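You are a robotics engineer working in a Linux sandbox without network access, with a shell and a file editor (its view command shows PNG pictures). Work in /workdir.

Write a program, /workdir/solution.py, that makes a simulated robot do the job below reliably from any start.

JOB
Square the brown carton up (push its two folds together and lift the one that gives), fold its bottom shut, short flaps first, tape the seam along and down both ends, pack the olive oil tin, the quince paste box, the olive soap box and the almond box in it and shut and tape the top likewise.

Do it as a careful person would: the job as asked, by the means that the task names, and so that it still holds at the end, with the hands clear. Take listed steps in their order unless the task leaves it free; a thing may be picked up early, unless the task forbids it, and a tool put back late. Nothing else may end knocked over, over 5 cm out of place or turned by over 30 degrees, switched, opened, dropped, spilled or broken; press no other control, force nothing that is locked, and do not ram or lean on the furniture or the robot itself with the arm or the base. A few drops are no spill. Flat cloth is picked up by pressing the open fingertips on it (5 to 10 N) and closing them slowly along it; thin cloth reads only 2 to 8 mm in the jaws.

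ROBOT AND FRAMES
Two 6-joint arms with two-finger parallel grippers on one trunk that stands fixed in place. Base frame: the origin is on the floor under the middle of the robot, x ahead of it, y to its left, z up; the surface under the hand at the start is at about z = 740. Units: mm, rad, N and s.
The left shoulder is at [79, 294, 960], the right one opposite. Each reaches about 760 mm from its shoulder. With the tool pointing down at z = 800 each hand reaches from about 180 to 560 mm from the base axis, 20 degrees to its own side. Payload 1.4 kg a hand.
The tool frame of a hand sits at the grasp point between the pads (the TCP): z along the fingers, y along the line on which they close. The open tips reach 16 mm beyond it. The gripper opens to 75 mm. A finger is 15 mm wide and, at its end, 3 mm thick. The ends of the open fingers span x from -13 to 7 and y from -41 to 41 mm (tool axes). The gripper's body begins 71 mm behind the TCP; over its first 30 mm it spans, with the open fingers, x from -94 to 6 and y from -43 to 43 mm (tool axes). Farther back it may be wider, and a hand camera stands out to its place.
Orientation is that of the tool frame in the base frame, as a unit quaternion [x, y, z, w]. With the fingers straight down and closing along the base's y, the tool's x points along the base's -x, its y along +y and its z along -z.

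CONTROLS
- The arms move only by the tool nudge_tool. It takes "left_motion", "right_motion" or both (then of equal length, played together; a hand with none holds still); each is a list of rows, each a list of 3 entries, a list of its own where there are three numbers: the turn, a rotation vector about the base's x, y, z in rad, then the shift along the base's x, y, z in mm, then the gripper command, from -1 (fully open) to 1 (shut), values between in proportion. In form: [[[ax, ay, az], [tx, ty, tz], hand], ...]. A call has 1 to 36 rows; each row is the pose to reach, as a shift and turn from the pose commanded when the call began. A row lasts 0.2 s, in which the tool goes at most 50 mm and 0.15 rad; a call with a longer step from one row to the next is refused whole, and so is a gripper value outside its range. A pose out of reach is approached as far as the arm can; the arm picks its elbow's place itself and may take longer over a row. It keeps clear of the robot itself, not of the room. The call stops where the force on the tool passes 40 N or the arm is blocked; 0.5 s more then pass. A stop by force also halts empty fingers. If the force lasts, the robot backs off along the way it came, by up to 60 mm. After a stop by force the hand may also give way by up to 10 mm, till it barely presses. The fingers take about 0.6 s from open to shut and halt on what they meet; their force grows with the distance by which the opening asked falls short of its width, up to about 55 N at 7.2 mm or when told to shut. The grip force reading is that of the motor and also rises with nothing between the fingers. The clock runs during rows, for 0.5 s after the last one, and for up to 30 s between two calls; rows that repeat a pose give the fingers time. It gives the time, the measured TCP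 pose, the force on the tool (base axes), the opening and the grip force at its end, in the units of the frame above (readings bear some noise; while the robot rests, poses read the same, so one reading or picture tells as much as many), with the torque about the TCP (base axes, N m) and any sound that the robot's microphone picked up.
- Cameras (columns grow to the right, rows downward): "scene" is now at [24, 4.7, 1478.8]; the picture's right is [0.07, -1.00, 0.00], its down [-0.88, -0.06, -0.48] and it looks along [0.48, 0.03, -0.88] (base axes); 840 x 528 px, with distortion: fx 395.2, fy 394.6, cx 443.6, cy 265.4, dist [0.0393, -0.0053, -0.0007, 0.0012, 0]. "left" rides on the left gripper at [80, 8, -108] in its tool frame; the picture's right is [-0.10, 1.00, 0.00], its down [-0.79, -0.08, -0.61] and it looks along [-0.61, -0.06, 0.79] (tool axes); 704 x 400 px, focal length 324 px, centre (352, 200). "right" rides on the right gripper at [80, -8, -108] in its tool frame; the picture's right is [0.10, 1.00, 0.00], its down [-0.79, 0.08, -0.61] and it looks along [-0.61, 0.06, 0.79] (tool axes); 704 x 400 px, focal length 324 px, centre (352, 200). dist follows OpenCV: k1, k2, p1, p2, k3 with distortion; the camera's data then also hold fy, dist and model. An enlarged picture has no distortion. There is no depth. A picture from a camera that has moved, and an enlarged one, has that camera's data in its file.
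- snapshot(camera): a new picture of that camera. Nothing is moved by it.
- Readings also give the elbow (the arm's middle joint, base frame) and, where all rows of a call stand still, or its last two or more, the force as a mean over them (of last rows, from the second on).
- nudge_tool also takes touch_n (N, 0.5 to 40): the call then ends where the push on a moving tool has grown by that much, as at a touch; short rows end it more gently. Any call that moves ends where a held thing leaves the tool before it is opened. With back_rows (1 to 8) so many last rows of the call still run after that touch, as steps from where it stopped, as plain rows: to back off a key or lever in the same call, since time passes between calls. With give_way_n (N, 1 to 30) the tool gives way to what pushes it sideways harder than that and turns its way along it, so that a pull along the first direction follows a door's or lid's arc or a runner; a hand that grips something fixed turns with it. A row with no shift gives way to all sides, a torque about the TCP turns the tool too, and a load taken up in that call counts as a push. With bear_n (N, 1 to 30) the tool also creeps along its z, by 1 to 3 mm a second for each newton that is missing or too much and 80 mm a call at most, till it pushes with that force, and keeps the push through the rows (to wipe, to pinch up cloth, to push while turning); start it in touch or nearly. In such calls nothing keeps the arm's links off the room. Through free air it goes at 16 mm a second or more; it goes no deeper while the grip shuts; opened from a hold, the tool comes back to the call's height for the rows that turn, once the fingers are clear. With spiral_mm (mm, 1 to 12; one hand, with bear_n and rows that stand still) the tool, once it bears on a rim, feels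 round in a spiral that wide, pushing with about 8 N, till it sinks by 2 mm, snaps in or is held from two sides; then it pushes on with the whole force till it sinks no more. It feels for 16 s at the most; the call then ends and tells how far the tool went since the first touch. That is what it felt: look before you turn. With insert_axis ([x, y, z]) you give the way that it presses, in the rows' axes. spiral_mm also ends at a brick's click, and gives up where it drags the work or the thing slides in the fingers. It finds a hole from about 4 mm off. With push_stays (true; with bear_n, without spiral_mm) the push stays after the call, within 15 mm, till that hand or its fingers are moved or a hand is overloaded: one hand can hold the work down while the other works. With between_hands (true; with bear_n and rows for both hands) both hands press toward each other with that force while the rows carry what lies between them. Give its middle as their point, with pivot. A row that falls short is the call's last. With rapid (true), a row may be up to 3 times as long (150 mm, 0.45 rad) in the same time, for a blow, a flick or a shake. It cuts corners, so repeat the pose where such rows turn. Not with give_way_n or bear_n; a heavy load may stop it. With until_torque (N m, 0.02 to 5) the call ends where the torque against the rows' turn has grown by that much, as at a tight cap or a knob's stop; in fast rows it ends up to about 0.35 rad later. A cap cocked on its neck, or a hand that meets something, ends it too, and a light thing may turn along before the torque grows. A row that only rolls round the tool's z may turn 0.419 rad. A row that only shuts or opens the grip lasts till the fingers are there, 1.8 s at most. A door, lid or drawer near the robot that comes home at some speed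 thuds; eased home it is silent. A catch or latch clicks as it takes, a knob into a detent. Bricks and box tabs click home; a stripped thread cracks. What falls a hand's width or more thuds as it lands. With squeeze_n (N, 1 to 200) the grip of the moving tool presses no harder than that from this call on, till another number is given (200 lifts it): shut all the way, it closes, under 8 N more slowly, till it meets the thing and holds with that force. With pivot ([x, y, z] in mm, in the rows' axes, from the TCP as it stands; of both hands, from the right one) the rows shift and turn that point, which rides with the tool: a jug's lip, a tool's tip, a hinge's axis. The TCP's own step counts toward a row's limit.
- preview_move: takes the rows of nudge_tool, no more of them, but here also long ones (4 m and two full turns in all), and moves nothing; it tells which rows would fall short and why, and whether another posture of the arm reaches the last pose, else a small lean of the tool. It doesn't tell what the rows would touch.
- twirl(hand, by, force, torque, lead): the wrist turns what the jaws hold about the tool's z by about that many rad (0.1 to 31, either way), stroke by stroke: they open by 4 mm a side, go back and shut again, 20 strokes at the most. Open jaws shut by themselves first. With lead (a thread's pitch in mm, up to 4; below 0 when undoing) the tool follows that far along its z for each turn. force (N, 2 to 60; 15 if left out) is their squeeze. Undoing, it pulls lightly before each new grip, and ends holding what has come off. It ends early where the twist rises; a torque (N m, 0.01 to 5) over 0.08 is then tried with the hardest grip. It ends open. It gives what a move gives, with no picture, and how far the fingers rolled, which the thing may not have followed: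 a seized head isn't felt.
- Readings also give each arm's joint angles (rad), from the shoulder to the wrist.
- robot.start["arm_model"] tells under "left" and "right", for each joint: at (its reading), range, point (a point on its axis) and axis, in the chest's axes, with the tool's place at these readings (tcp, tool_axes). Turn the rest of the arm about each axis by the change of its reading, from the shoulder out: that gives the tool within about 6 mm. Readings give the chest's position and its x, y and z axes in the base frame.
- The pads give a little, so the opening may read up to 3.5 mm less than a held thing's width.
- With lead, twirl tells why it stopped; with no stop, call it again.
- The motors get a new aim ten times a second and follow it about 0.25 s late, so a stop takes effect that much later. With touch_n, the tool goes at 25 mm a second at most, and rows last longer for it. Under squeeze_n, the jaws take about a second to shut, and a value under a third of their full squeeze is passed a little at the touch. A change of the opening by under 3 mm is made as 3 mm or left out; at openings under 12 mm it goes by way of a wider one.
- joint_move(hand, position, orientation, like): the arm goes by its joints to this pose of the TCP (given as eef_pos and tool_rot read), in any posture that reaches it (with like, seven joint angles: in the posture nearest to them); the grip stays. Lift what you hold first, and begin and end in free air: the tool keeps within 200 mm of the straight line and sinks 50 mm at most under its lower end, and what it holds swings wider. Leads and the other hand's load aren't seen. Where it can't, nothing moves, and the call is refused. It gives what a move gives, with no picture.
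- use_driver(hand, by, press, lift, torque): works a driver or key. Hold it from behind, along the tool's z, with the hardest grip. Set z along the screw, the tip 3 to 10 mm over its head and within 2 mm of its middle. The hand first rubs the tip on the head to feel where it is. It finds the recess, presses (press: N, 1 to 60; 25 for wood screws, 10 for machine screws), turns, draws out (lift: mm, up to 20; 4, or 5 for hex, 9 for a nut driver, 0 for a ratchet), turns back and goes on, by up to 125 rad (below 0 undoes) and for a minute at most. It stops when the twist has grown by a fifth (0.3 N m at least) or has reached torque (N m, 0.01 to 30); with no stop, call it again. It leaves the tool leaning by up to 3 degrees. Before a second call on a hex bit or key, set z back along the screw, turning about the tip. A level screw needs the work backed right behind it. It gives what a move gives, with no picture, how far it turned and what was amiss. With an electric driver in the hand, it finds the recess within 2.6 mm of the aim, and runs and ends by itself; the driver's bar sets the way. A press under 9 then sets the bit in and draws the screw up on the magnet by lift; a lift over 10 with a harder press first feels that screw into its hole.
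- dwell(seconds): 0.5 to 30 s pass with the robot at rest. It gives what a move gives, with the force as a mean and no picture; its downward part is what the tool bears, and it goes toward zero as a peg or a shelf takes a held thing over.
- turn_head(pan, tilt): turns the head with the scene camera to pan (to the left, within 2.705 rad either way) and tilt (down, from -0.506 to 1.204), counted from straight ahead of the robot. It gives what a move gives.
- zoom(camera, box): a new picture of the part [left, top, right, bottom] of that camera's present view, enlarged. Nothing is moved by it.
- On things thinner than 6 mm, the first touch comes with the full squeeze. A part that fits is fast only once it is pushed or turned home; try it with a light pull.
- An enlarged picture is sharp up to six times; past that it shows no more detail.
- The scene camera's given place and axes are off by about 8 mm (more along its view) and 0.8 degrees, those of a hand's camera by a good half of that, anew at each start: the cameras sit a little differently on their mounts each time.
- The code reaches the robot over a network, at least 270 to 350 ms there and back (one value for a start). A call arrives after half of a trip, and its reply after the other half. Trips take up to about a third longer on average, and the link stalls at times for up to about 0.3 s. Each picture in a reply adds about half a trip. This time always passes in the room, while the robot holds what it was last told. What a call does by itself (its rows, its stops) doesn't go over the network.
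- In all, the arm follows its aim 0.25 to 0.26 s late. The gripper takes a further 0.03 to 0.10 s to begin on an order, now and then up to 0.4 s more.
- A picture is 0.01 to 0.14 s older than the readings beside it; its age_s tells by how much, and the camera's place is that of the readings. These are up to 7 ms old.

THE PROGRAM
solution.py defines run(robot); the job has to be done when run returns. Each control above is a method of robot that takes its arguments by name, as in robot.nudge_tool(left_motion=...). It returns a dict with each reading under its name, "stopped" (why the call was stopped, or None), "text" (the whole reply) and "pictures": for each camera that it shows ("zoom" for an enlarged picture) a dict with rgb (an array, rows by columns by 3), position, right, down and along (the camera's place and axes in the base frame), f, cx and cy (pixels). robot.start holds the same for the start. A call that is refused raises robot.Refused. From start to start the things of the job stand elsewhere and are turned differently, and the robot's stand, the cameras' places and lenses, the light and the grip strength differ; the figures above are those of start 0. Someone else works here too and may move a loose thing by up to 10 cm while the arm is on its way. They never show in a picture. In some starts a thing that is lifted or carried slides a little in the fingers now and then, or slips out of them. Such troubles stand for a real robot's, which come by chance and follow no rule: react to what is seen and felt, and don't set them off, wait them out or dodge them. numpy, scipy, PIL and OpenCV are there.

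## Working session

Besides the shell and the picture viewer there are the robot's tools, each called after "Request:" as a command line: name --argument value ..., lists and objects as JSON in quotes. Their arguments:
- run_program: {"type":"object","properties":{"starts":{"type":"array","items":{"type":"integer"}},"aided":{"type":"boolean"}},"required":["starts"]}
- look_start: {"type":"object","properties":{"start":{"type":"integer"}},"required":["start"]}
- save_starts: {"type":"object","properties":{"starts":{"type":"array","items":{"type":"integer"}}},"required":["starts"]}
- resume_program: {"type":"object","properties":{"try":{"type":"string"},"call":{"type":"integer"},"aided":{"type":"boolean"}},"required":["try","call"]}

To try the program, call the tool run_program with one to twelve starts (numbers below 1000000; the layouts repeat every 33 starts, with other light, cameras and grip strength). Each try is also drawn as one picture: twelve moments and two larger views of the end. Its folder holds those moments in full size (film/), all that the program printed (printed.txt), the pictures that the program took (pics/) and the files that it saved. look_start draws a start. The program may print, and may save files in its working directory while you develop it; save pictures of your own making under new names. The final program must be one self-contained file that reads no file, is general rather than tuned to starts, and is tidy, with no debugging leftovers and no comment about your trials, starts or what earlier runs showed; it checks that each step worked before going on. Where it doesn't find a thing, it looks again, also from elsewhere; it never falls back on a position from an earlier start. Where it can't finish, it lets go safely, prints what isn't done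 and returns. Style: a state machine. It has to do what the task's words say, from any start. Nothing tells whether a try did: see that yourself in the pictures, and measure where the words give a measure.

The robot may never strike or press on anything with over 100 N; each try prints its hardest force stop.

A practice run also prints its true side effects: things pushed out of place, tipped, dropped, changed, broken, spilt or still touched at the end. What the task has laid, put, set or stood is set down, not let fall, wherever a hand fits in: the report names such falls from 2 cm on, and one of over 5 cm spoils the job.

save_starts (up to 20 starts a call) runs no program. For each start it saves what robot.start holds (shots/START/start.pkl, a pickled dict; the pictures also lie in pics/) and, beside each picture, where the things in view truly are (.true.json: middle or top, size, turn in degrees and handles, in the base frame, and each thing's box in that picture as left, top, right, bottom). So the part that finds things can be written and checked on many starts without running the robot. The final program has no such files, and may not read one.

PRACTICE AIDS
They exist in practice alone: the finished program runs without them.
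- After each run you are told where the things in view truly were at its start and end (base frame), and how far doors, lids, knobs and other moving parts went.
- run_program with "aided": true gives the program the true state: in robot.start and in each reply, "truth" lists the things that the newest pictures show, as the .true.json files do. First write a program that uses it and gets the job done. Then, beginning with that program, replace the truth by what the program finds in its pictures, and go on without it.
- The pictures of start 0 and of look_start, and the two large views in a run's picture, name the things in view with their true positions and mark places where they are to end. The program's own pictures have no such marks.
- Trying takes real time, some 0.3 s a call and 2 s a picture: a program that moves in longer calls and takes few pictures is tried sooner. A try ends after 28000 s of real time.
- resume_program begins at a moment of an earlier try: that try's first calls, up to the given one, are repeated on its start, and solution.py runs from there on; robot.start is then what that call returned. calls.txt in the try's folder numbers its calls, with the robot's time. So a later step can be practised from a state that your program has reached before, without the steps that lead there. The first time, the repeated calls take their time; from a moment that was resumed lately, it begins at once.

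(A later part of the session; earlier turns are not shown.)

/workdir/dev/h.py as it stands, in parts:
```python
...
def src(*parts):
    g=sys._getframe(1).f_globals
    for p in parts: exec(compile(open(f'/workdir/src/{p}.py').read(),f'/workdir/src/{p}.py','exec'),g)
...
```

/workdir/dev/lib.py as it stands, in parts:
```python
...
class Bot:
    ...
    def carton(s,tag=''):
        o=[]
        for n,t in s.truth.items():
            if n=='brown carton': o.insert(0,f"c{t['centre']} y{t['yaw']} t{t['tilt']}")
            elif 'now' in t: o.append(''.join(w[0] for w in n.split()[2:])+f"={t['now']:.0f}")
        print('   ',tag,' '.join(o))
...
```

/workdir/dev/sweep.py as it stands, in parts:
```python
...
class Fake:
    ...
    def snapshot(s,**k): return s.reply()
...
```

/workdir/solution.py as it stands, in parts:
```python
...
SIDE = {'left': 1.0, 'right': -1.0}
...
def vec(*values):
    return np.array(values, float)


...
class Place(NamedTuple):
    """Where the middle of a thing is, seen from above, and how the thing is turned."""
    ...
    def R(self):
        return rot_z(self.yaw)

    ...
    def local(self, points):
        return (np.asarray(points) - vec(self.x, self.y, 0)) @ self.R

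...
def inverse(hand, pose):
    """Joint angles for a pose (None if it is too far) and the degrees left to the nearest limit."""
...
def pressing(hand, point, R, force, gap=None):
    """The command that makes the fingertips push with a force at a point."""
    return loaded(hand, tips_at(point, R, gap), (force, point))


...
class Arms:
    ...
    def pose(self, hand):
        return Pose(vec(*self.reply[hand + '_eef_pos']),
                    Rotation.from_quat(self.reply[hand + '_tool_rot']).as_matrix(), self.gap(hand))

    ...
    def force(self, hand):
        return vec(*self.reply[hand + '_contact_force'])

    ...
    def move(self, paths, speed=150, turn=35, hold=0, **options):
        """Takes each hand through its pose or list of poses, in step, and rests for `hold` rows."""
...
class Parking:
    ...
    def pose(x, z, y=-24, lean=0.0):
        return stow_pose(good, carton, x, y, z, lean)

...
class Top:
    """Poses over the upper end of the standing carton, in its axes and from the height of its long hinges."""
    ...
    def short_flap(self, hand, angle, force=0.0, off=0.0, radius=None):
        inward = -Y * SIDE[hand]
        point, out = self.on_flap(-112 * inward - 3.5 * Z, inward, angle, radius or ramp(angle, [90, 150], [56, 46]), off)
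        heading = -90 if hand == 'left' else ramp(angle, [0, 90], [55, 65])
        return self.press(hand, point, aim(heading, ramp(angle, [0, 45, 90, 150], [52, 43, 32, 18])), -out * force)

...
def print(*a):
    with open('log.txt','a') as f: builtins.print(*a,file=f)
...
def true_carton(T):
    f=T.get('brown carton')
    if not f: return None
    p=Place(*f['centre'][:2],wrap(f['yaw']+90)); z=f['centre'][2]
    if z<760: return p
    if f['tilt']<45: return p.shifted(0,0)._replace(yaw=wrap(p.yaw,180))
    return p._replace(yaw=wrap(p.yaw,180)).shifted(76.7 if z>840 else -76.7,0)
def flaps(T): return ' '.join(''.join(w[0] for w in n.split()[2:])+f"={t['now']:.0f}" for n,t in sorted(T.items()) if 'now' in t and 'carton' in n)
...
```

View /workdir/m.png

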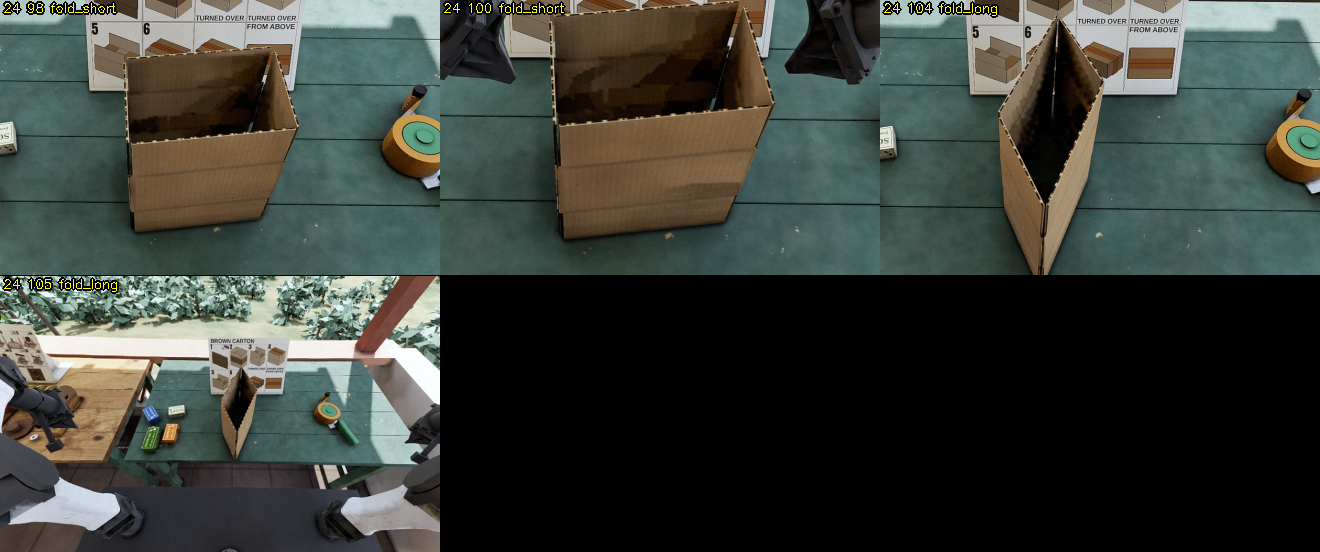

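```bash
cd /workdir; cat > dev/t_k.py <<'E'
from h import *
src('a_base','b_pic','c_find','e_plan','f_moves')
top=Top(Place(476,-76,6),916.5)
for h in SIDE:
    p=top.short_flap(h,0); print(h,inverse(h,p))
    print(np.array([(pressing(h,p.tips,p.R,top.carton.R@F).tips-p.tips)@top.carton.R for F in np.eye(3)]).T)
    print('6N',(top.short_flap(h,0,6).tips-p.tips)@top.carton.R)
E
(cd dev; python3 t_k.py); ./dv fold_long 092 96; cat >> solution.py <<'E'
def tips(arms,top,tag):
    arms.robot.snapshot(camera='scene'); T=arms.robot.truth
    print(tag,*[top.carton.local(arms.pose(h).tips)-Z*top.z for h in SIDE],*[arms.force(h)@top.carton.R for h in SIDE],vec(*true_carton(T)),flaps(T))
def fold_short(arms,top,limits):
    tips(arms,top,'hover')
    for a,F in ((0,0),(2,1.5),(4,3),(8,4),(12,5),(15,6),(25,6)):
        arms.move({h:top.short_flap(h,a,F) for h in SIDE},speed=80,hold=1); tips(arms,top,f'{a} {F}')
    raise SystemExit
E
```

```text
left (array([ 20.3,  24.5,  83.7,  42.2,  45. , -51.3]), np.float64(43.03703078723806))
[[ 6.8  0.6  1.4]
 [ 0.7  4.1 -2.3]
 [ 1.5 -2.3  5.6]]
6N [ -5.2 -23.8  14.2]
right (array([  1. ,  13.7,  98.8,  34.9,  47. , -46.8]), np.float64(44.97675851616213))
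[[ 5.4 -1.6  2.7]
 [-1.5  5.   1.1]
 [ 2.8  1.1  5.3]]
6N [-10.2  29.4   7.2]
```

Request:
resume_program --try "runs/092_start24" --call 96 --aided true

```text
start 24: the program ran to its end; ended at 247 s after 19 calls; force stops 0; side effects: produce carton right bottom is still touched; produce carton left bottom is still touched; produce carton back bottom is still touched; picture: runs/093_start24/film.png
truly, at the start (base frame, mm): brown carton middle [476.0, -173.0, 742.0], turned -91.0 degrees; olive oil tin middle [433.0, 90.0, 759.0], turned -55.0 degrees; brown carton inside top [431.0, -172.0, 818.0], turned -91.0 degrees; quince paste box middle [453.0, 250.0, 756.0], turned -12.0 degrees; olive soap box middle [578.0, 66.0, 755.0], turned 79.0 degrees; almond box middle [581.0, 227.0, 759.0], turned -165.0 degrees; brown carton left bottom flap middle [391.0, -136.0, 748.0], turned to 0.0 degrees (shut 90.0, open 0.0); brown carton front bottom flap middle [387.0, -171.0, 742.0], turned to 0.0 degrees (shut 90.0, open 0.0); brown carton left wall middle [476.0, -137.0, 748.0], turned to 2.0 degrees (shut 90.0, open 0.0); brown carton back bottom flap middle [385.0, -321.0, 751.0], turned to 0.0 degrees (shut 90.0, open 0.0); brown carton back wall middle [474.0, -322.0, 751.0], turned to 178.0 degrees (shut 90.0, open 0.0); brown carton left top flap middle [561.0, -138.0, 748.0], turned to 0.0 degrees (shut 90.0, open 0.0); brown carton front top flap middle [565.0, -174.0, 742.0], turned to 0.0 degrees (shut 90.0, open 0.0); brown carton back top flap middle [563.0, -323.0, 751.0], turned to 0.0 degrees (shut 90.0, open 0.0); green tape gun middle [520.0, -512.0, 769.0], turned 15.0 degrees
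truly, at the end (base frame, mm): brown carton middle [382.0, -61.0, 866.0], turned -53.0 degrees; olive oil tin middle [401.0, 374.0, 759.0], turned -1.0 degrees; brown carton inside top [444.0, -15.0, 911.0], turned -53.0 degrees; quince paste box middle [431.0, 293.0, 756.0], turned 0.0 degrees; olive soap box middle [565.0, 291.0, 755.0], turned 102.0 degrees; almond box middle [538.0, 416.0, 759.0], turned -143.0 degrees; brown carton right bottom flap middle [524.0, -159.0, 951.0], turned to 3.9 degrees (shut 90.0, open 0.0); brown carton left bottom flap middle [392.0, 16.0, 951.0], turned to 3.4 degrees (shut 90.0, open 0.0); brown carton back bottom flap middle [534.0, -82.0, 955.0], turned to -0.9 degrees (shut 90.0, open 0.0); brown carton front bottom flap middle [382.0, -62.0, 955.0], turned to -1.3 degrees (shut 90.0, open 0.0); brown carton right wall middle [524.0, -162.0, 866.0], turned to 43.9 degrees (shut 90.0, open 0.0); brown carton left wall middle [392.0, 18.0, 866.0], turned to 43.9 degrees (shut 90.0, open 0.0); brown carton back wall middle [534.0, -83.0, 866.0], turned to 136.1 degrees (shut 90.0, open 0.0); brown carton right top flap middle [524.0, -162.0, 782.0], turned to 0.1 degrees (shut 90.0, open 0.0); brown carton left top flap middle [392.0, 18.0, 782.0], turned to -0.0 degrees (shut 90.0, open 0.0); brown carton back top flap middle [533.0, -83.0, 778.0], turned to 0.2 degrees (shut 90.0, open 0.0)
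truly, parts that move: brown carton left bottom flap turns from 90 (shut) to 0 (open) degrees: 0 at the start, -2.1 to 5.9 on the way, 3.4 at the end; brown carton front bottom flap turns from 90 (shut) to 0 (open) degrees: 0 at the start, -1.3 to 0.2 on the way, -1.3 at the end; brown carton left wall turns from 90 (shut) to 0 (open) degrees: 2 at the start, 2 to 89.7 on the way, 43.9 at the end; brown carton back bottom flap turns from 90 (shut) to 0 (open) degrees: 0 at the start, -0.9 to 0.2 on the way, -0.9 at the end; brown carton back wall turns from 90 (shut) to 0 (open) degrees: 178 at the start, 90.3 to 178 on the way, 136.1 at the end; brown carton left top flap turns from 90 (shut) to 0 (open) degrees: 0 at the start, 0 to 0 on the way, -0 at the end; brown carton front top flap turns from 90 (shut) to 0 (open) degrees: 0 at the start, 0 to 4 on the way, 1.2 at the end; brown carton back top flap turns from 90 (shut) to 0 (open) degrees: 0 at the start, 0 to 0.2 on the way, 0.2 at the end
```

```bash
cd /workdir; ./lg
```

```text
== 093_start24
[96 t0] survey
[96 t0] fold_short
    carton [476. -76.   7.] err [ 3.  -2.8 -1.8] g0.89  t90 rbf=-1 rw=87 
hover [  0.2 148.7  53.7] [  -4.1 -147.6   51.5] [-3.   1.2 -0.6] [-2.8  1.4 -1. ] [476.1 -75.7   7. ] bbf=0 bw=93 fbf=0 ftf=1 lbf=0 ltf=-0 lw=87 rbf=-1 rtf=0 rw=87
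0 0 [ -2.3 117.6  54.4] [   0.2 -115.9   48.2] [-3.2  1.1 -0.7] [ 2.7 -1.6 -0.2] [476.1 -74.7   7. ] bbf=0 bw=94 fbf=0 ftf=1 lbf=0 ltf=-0 lw=86 rbf=-0 rtf=0 rw=86
2 1.5 [ -0.7 112.1  56.8] [  -2.5 -111.1   48.2] [-2.6  2.  -0.3] [-0.  -1.4 -1. ] [476.  -69.3   8. ] bbf=0 bw=95 fbf=0 ftf=1 lbf=2 ltf=-0 lw=85 rbf=2 rtf=0 rw=85
4 3 [ -1.4 107.3  58.3] [  -3.1 -106.9   48.2] [-2.6  2.4 -1.8] [ 0.6 -2.5  0.3] [476.  -69.3   8. ] bbf=0 bw=95 fbf=0 ftf=1 lbf=6 ltf=-0 lw=85 rbf=5 rtf=0 rw=85
8 4 [ -2.7 100.8  58.5] [ -6.6 -96.5  50.2] [-3.2  3.6 -1. ] [ 0.5 -0.3 -0.4] [453.1 -43.3  22. ] bbf=0 btf=0 bw=114 fbf=-0 lbf=6 ltf=-0 lw=66 rbf=5 rtf=0 rw=66
12 5 [-5.1 91.  58.5] [-10.2 -88.1  51.8] [-1.8  2.8 -0.5] [-3.2 -0.2  0. ] [442.1 -29.8  29. ] bbf=-0 btf=0 bw=125 fbf=-1 lbf=6 ltf=-0 lw=55 rbf=5 rtf=0 rw=55
15 6 [-5.7 85.6 57.8] [-13.2 -81.2  50.2] [-3.1  2.4 -1.1] [-3.4 -0.8 -1. ] [442.3 -23.2  33. ] bbf=-1 btf=0 bw=130 fbf=-1 lbf=5 ltf=-0 lw=50 rbf=4 rtf=0 rw=50
25 6 [-6.  77.  55.3] [-16.2 -73.   43.8] [-3.   3.2  0. ] [-2.3 -0.5 -1.7] [443.3 -14.8  37. ] bbf=-1 btf=0 bw=136 fbf=-1 lbf=3 ltf=-0 lw=44 rbf=4 rtf=0 rw=44
```

```bash
cd /workdir; ls; wc -l src/*; cat src/a_base.py
```

```text
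__pycache__
cm
dev
dv
lg
m.png
m1.png
m2.png
mk
mk.sh
montage.py
pics
pm
runs
sh
shots
solution.py
src
start0
zc
  343 src/a_base.py
   60 src/b_pic.py
  318 src/c_find.py
   81 src/d_eyes.py
  157 src/e_plan.py
  452 src/f_moves.py
  342 src/g_job.py
   11 src/x_cal.py
   89 src/z_dev.py
 1853 total
"""Squares up the brown carton, tapes its bottom, packs the four goods and tapes its top.

Lengths are in mm, forces in N and angles in degrees, all in the robot's base frame unless said otherwise.
"""
import re
from contextlib import suppress
from typing import NamedTuple

import cv2
import numpy as np
from scipy import ndimage
from scipy.optimize import least_squares
from scipy.spatial.transform import Rotation

# ---------------------------------------------------------------------------------------------- geometry

TABLE = 740.0
X, Y, Z = np.eye(3)
SIDE = {'left': 1.0, 'right': -1.0}
ramp = np.interp


class Trouble(Exception):
    """A step did not go as planned."""


def vec(*values):
    return np.array(values, float)


def norm(v):
    return float(np.linalg.norm(v))


def unit(v):
    return np.asarray(v, float) / norm(v)


def sin(angle):
    return np.sin(np.radians(angle))


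def cos(angle):
    return np.cos(np.radians(angle))


def bearing(v):
    return float(np.degrees(np.arctan2(v[1], v[0])))


def wrap(angle, period=360):
    return (angle + period / 2) % period - period / 2


def rot_x(angle):
    c, s = cos(angle), sin(angle)
    return np.array([[1, 0, 0], [0, c, -s], [0, s, c]])


def rot_y(angle):
    c, s = cos(angle), sin(angle)
    return np.array([[c, 0, s], [0, 1, 0], [-s, 0, c]])


def rot_z(angle):
    c, s = cos(angle), sin(angle)
    return np.array([[c, -s, 0], [s, c, 0], [0, 0, 1]])


def rot(axis, angle):
    return Rotation.from_rotvec(unit(axis) * np.radians(angle)).as_matrix()


def rotvec(matrix):
    return Rotation.from_matrix(matrix).as_rotvec()


class Place(NamedTuple):
    """Where the middle of a thing is, seen from above, and how the thing is turned."""
    x: float
    y: float
    yaw: float

    @property
    def xy(self):
        return vec(self.x, self.y)

    @property
    def R(self):
        return rot_z(self.yaw)

    def at(self, x, y, z):
        """The point with these coordinates in the thing's axes; z is the height over the floor."""
        return vec(self.x, self.y, 0) + self.R @ vec(x, y, z)

    def local(self, points):
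        return (np.asarray(points) - vec(self.x, self.y, 0)) @ self.R

    def shifted(self, x, y, yaw=0.0):
        return Place(*self.at(x, y, 0)[:2], self.yaw + yaw)

    def toward(self, other, share):
        return Place(*(np.array(self) + (np.array(other) - np.array(self)) * share))

    def near(self, other, mm, degrees):
        return norm(self.xy - other.xy) <= mm and abs(wrap(self.yaw - other.yaw, 180)) <= degrees


class Pose(NamedTuple):
    """A pose of the tool and the opening of its fingers (None: as it is)."""
    p: np.ndarray
    R: np.ndarray
    gap: float = None

    def moved(self, shift):
        return self._replace(p=self.p + shift)

    def opened(self, gap):
        return self._replace(gap=gap)

    @property
    def tips(self):
        return self.p + self.R[:, 2] * TIP


# ---------------------------------------------------------------------------------------------- the arms

TIP = 16.0
OPEN, SHUT = 75.0, 0.0
DOWN = rot_y(180)
SHOULDER = {hand: vec(60, 300 * side, 960) for hand, side in SIDE.items()}
UPPER_ARM, FOREARM, WRIST = 264.0, np.hypot(245, 60), 74.0
ELBOW_BEND = bearing((245, 60))
HAND = vec(44, 0, 166.3)
JOINT_MIN = np.degrees([-2.583, -1.536, 0.035, -1.536, 0.035, -2.059])
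JOINT_MAX = np.degrees([3.019, 2.059, 3.054, 1.536, 3.107, 2.059])
JOINT_STIFFNESS = np.radians([80, 80, 80, 10, 10, 10])  # N m a degree


def forward(hand, q):
    """The tool's pose at these joint angles, and the places of shoulder, elbow and wrist."""
    mirror = -SIDE[hand]
    base = rot_z(mirror * q[0])
    shoulder = SHOULDER[hand] + base @ X * 20
    elbow = shoulder + base @ rot_y(q[1]) @ Z * UPPER_ARM
    wrist = elbow + base @ rot_y(q[1] + q[2] - ELBOW_BEND) @ Z * FOREARM
    pitched = base @ rot_y(q[1] + q[2] + q[3])
    centre = wrist + pitched @ Z * WRIST
    R = pitched @ rot_x(mirror * (q[4] - 90)) @ rot_z(mirror * q[5])
    return Pose(centre + R @ HAND, R), (shoulder, elbow, wrist, centre)


def inverse(hand, pose):
    """Joint angles for a pose (None if it is too far) and the degrees left to the nearest limit."""
    mirror = -SIDE[hand]
    d = pose.p - pose.R @ HAND - SHOULDER[hand]
    swing = bearing(d)
    M = rot_z(-swing) @ pose.R
    pitch = wrap(bearing((M[2, 2], M[0, 2])) - 123) + 123
    yaw = -np.degrees(np.arcsin(np.clip(M[1, 2], -1, 1)))
    roll = bearing((rot_x(-yaw) @ rot_y(-pitch) @ M)[:, 0])
    out, up = norm(d[:2]) - 20 - WRIST * sin(pitch), d[2] - WRIST * cos(pitch)
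    lack = np.hypot(out, up) - UPPER_ARM - FOREARM
    if lack > 0:
        return None, -1 - lack
    bend = np.degrees(np.arccos(max(-1, (out ** 2 + up ** 2 - UPPER_ARM ** 2 - FOREARM ** 2)
                                    / (2 * UPPER_ARM * FOREARM))))
    lift = bearing((up, out)) - bearing((UPPER_ARM + FOREARM * cos(bend), FOREARM * sin(bend)))
    elbow = bend + ELBOW_BEND
    q = vec(mirror * swing, lift, elbow, pitch - lift - elbow, mirror * yaw + 90, mirror * roll)
    return q, min(np.min(q - JOINT_MIN), np.min(JOINT_MAX - q), bend)


def margin(hand, pose):
    return inverse(hand, pose)[1]


def reachable(hand, pose):
    """The pose itself, or one near it that the arm can take."""
    q, left = inverse(hand, pose)
    if left >= 1.7:
        return pose
    while q is None or q[2] - ELBOW_BEND < 3:
        pose = pose.moved(-2 * unit(pose.p - pose.R @ HAND - SHOULDER[hand]))
        q, left = inverse(hand, pose)
    return forward(hand, np.clip(q, JOINT_MIN + 1.8, JOINT_MAX - 1.8))[0].opened(pose.gap)


def loaded(hand, pose, *loads):
    """The command under which the soft arm rests at the pose while it exerts the loads (force, point)."""
    pose = reachable(hand, pose)
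    q = inverse(hand, pose)[0]
    force = sum(f for f, _ in loads)
    moment = sum(np.cross(point - pose.p, f) for f, point in loads)
    torques = []
    for step in np.degrees(np.eye(6) * 1e-5):
        other = forward(hand, q + step)[0]
        torques.append(((other.p - pose.p) @ force + rotvec(other.R @ pose.R.T) @ moment) / 1e-2)
    return forward(hand, q + vec(*torques) / JOINT_STIFFNESS)[0].opened(pose.gap)


def tips_at(point, R, gap=None):
    return Pose(point - R[:, 2] * TIP, R, gap)


def pressing(hand, point, R, force, gap=None):
    """The command that makes the fingertips push with a force at a point."""
    return loaded(hand, tips_at(point, R, gap), (force, point))


def aim(heading, tilt, lean=0.0):
    """The tool tilted from straight down toward a heading, and leaned sideways."""
    return rot_z(heading) @ rot_x(lean) @ rot_y(-tilt) @ DOWN


def outward(hand, point):
    return bearing(point[:2] - SHOULDER[hand][:2])


def upright(hand, point, R, least=0.0, spare=7.0):
    """R, tilted away from the shoulder as little as it takes to put the fingertips at a point."""
    axis = -rot_z(outward(hand, point)) @ Y
    for tilt in np.arange(least, 72):
        tilted = rot(axis, tilt) @ R
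        if margin(hand, tips_at(point, tilted)) > spare:
            break
    return tilted


def hull(pose):
    """Points on the outline of a hand."""
    half = (OPEN if pose.gap is None else pose.gap) / 2 + 3
    points = [(-44 + 40 * cos(a), 40 * sin(a), z) for a in range(0, 360, 60) for z in (-110, -170, -210)]
    for s in (-1, 1):
        for t in (0, 0.3, 0.6, 1):
            points += [(-13 - 79 * t, s * (half + 10 * t), 16 - 70 * t), (7, s * (half + 28 * t), 16 - 76 * t)]
        points += [(x, 43 * s, z) for x in (-94, -44, 6) for z in (-73, -101)]
        points += [(x, 30 * s, z) for x in (65, 100) for z in (-105, -140)]
    return pose.p + np.array(points) @ pose.R.T


class Arms:
    """Moves the hands along waypoints and keeps track of what they were last told."""

    def __init__(self, robot):
        self.robot = robot
        self.reply = robot.start
        self.told = {hand: self.pose(hand) for hand in SIDE}
        self.adrift = set()

    def pose(self, hand):
        return Pose(vec(*self.reply[hand + '_eef_pos']),
                    Rotation.from_quat(self.reply[hand + '_tool_rot']).as_matrix(), self.gap(hand))

    def gap(self, hand):
        return self.reply[hand + '_grip_width']

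    def force(self, hand):
        return vec(*self.reply[hand + '_contact_force'])

    def lag(self, hand):
        return self.told[hand].p - self.pose(hand).p

    def move(self, paths, speed=150, turn=35, hold=0, **options):
        """Takes each hand through its pose or list of poses, in step, and rests for `hold` rows."""
        rows = self._rows(paths, min(speed * 0.2, 48), min(turn * 0.2, 8.3), hold)
        while any(rows.values()):
            motions = {hand + '_motion': [self._row(hand, pose) for pose in poses[:36]] for hand, poses in rows.items()}
            try:
                self.reply = self.robot.nudge_tool(**motions, **options)
            except self.robot.Refused as refusal:
                raise Trouble(f'a move was refused: {refusal}')
            short = re.search(r'out of reach.*?row (\d+).*?short by ([\d.]+) mm', self.reply['text'])
            done = int(short[1]) if short else 36
            self.told.update({hand: poses[:done][-1] for hand, poses in rows.items()})
            rows = {hand: poses[done:] for hand, poses in rows.items()}
            if self.reply['stopped']:
                self.told = {hand: self.pose(hand).opened(pose.gap) for hand, pose in self.told.items()}
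                self.adrift.update(SIDE)
                raise Trouble(self.reply['stopped'])
            if short:
                self.adrift.update(rows)
                if float(short[2]) > 25:
                    raise Trouble('a pose was out of reach')

    def _row(self, hand, pose):
        start = self.told[hand]
        return [rotvec(pose.R @ start.R.T).tolist(), (pose.p - start.p).tolist(),
                float(np.clip(1 - 2 * pose.gap / OPEN, -1, 1))]

    def _rows(self, paths, step, turn, hold):
        paths = {hand: [path] if isinstance(path, Pose) else list(path) for hand, path in paths.items()}
        last = {hand: self.told[hand] for hand in paths}
        rows = {hand: [] for hand in paths}
        for k in range(max(map(len, paths.values()))):
            goals = {hand: reachable(hand, path[min(k, len(path) - 1)]) for hand, path in paths.items()}
            turns = {hand: rotvec(goals[hand].R @ last[hand].R.T) for hand in paths}
            count = int(np.ceil(max(0.5, *(norm(goals[hand].p - last[hand].p) / step for hand in paths),
                                    *(np.degrees(norm(v)) / turn for v in turns.values()))))
            for hand, goal in goals.items():
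                start = last[hand]
                gap = start.gap if goal.gap is None else goal.gap
                for share in np.arange(1, count + 1) / count:
                    R = Rotation.from_rotvec(turns[hand] * share).as_matrix() @ start.R
                    rows[hand].append(reachable(hand, Pose(start.p + (goal.p - start.p) * share, R, gap)))
                last[hand] = goal.opened(gap)
        return {hand: poses + poses[-1:] * hold for hand, poses in rows.items()}

    def grip(self, gaps, hold=3, squeeze=200):
        self.move({hand: self.told[hand].opened(gap) for hand, gap in gaps.items()}, hold=hold, squeeze_n=squeeze)

    def anchor(self, hand):
        """Makes the command known again after a stop; the hand must be in free air."""
        if hand in self.adrift:
            pose = self.told[hand]
            self.reply = self.robot.joint_move(hand=hand, position=pose.p.tolist(),
                                               orientation=Rotation.from_matrix(pose.R).as_quat().tolist())
            self.adrift.discard(hand)

    def travel(self, goals, height, speed=200, turn=41, hold=1, **options):
        """Takes the hands to their goals by way of the joints, lifted over `height` (a function of points)."""
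        self.move({hand: self._arch(hand, goal, height) for hand, goal in goals.items()}, speed, turn, hold, **options)

    def _arch(self, hand, goal, height, steps=12):
        start = self.told[hand]
        q0, q1 = (inverse(hand, reachable(hand, pose))[0] for pose in (start, goal))
        gap = start.gap if goal.gap is None else goal.gap
        poses = [forward(hand, q0 + (q1 - q0) * share)[0].opened(gap) for share in np.linspace(0, 1, steps + 1)]
        lifts = vec(*(max(0, np.max(height(points) - points[:, 2])) for points in map(hull, poses)))
        lifts[[0, -1]] = 0
        index = np.arange(steps + 1)
        for k in np.flatnonzero(lifts):
            lifts = np.maximum(lifts, ramp(index, [0, k, steps], [0, lifts[k], 0]))
        return [pose.moved(Z * lift) for pose, lift in zip(poses[1:], lifts[1:])]


def rest_pose(hand, heading):
    """A pose to the side, from which the arm hides nothing of the table."""
    heading *= SIDE[hand]
    return Pose(SHOULDER[hand] + rot_z(heading) @ vec(330, 0, 50), aim(heading, 25), SHUT)


REST = {'left': rest_pose('left', 40), 'right': rest_pose('right', 50)}
```

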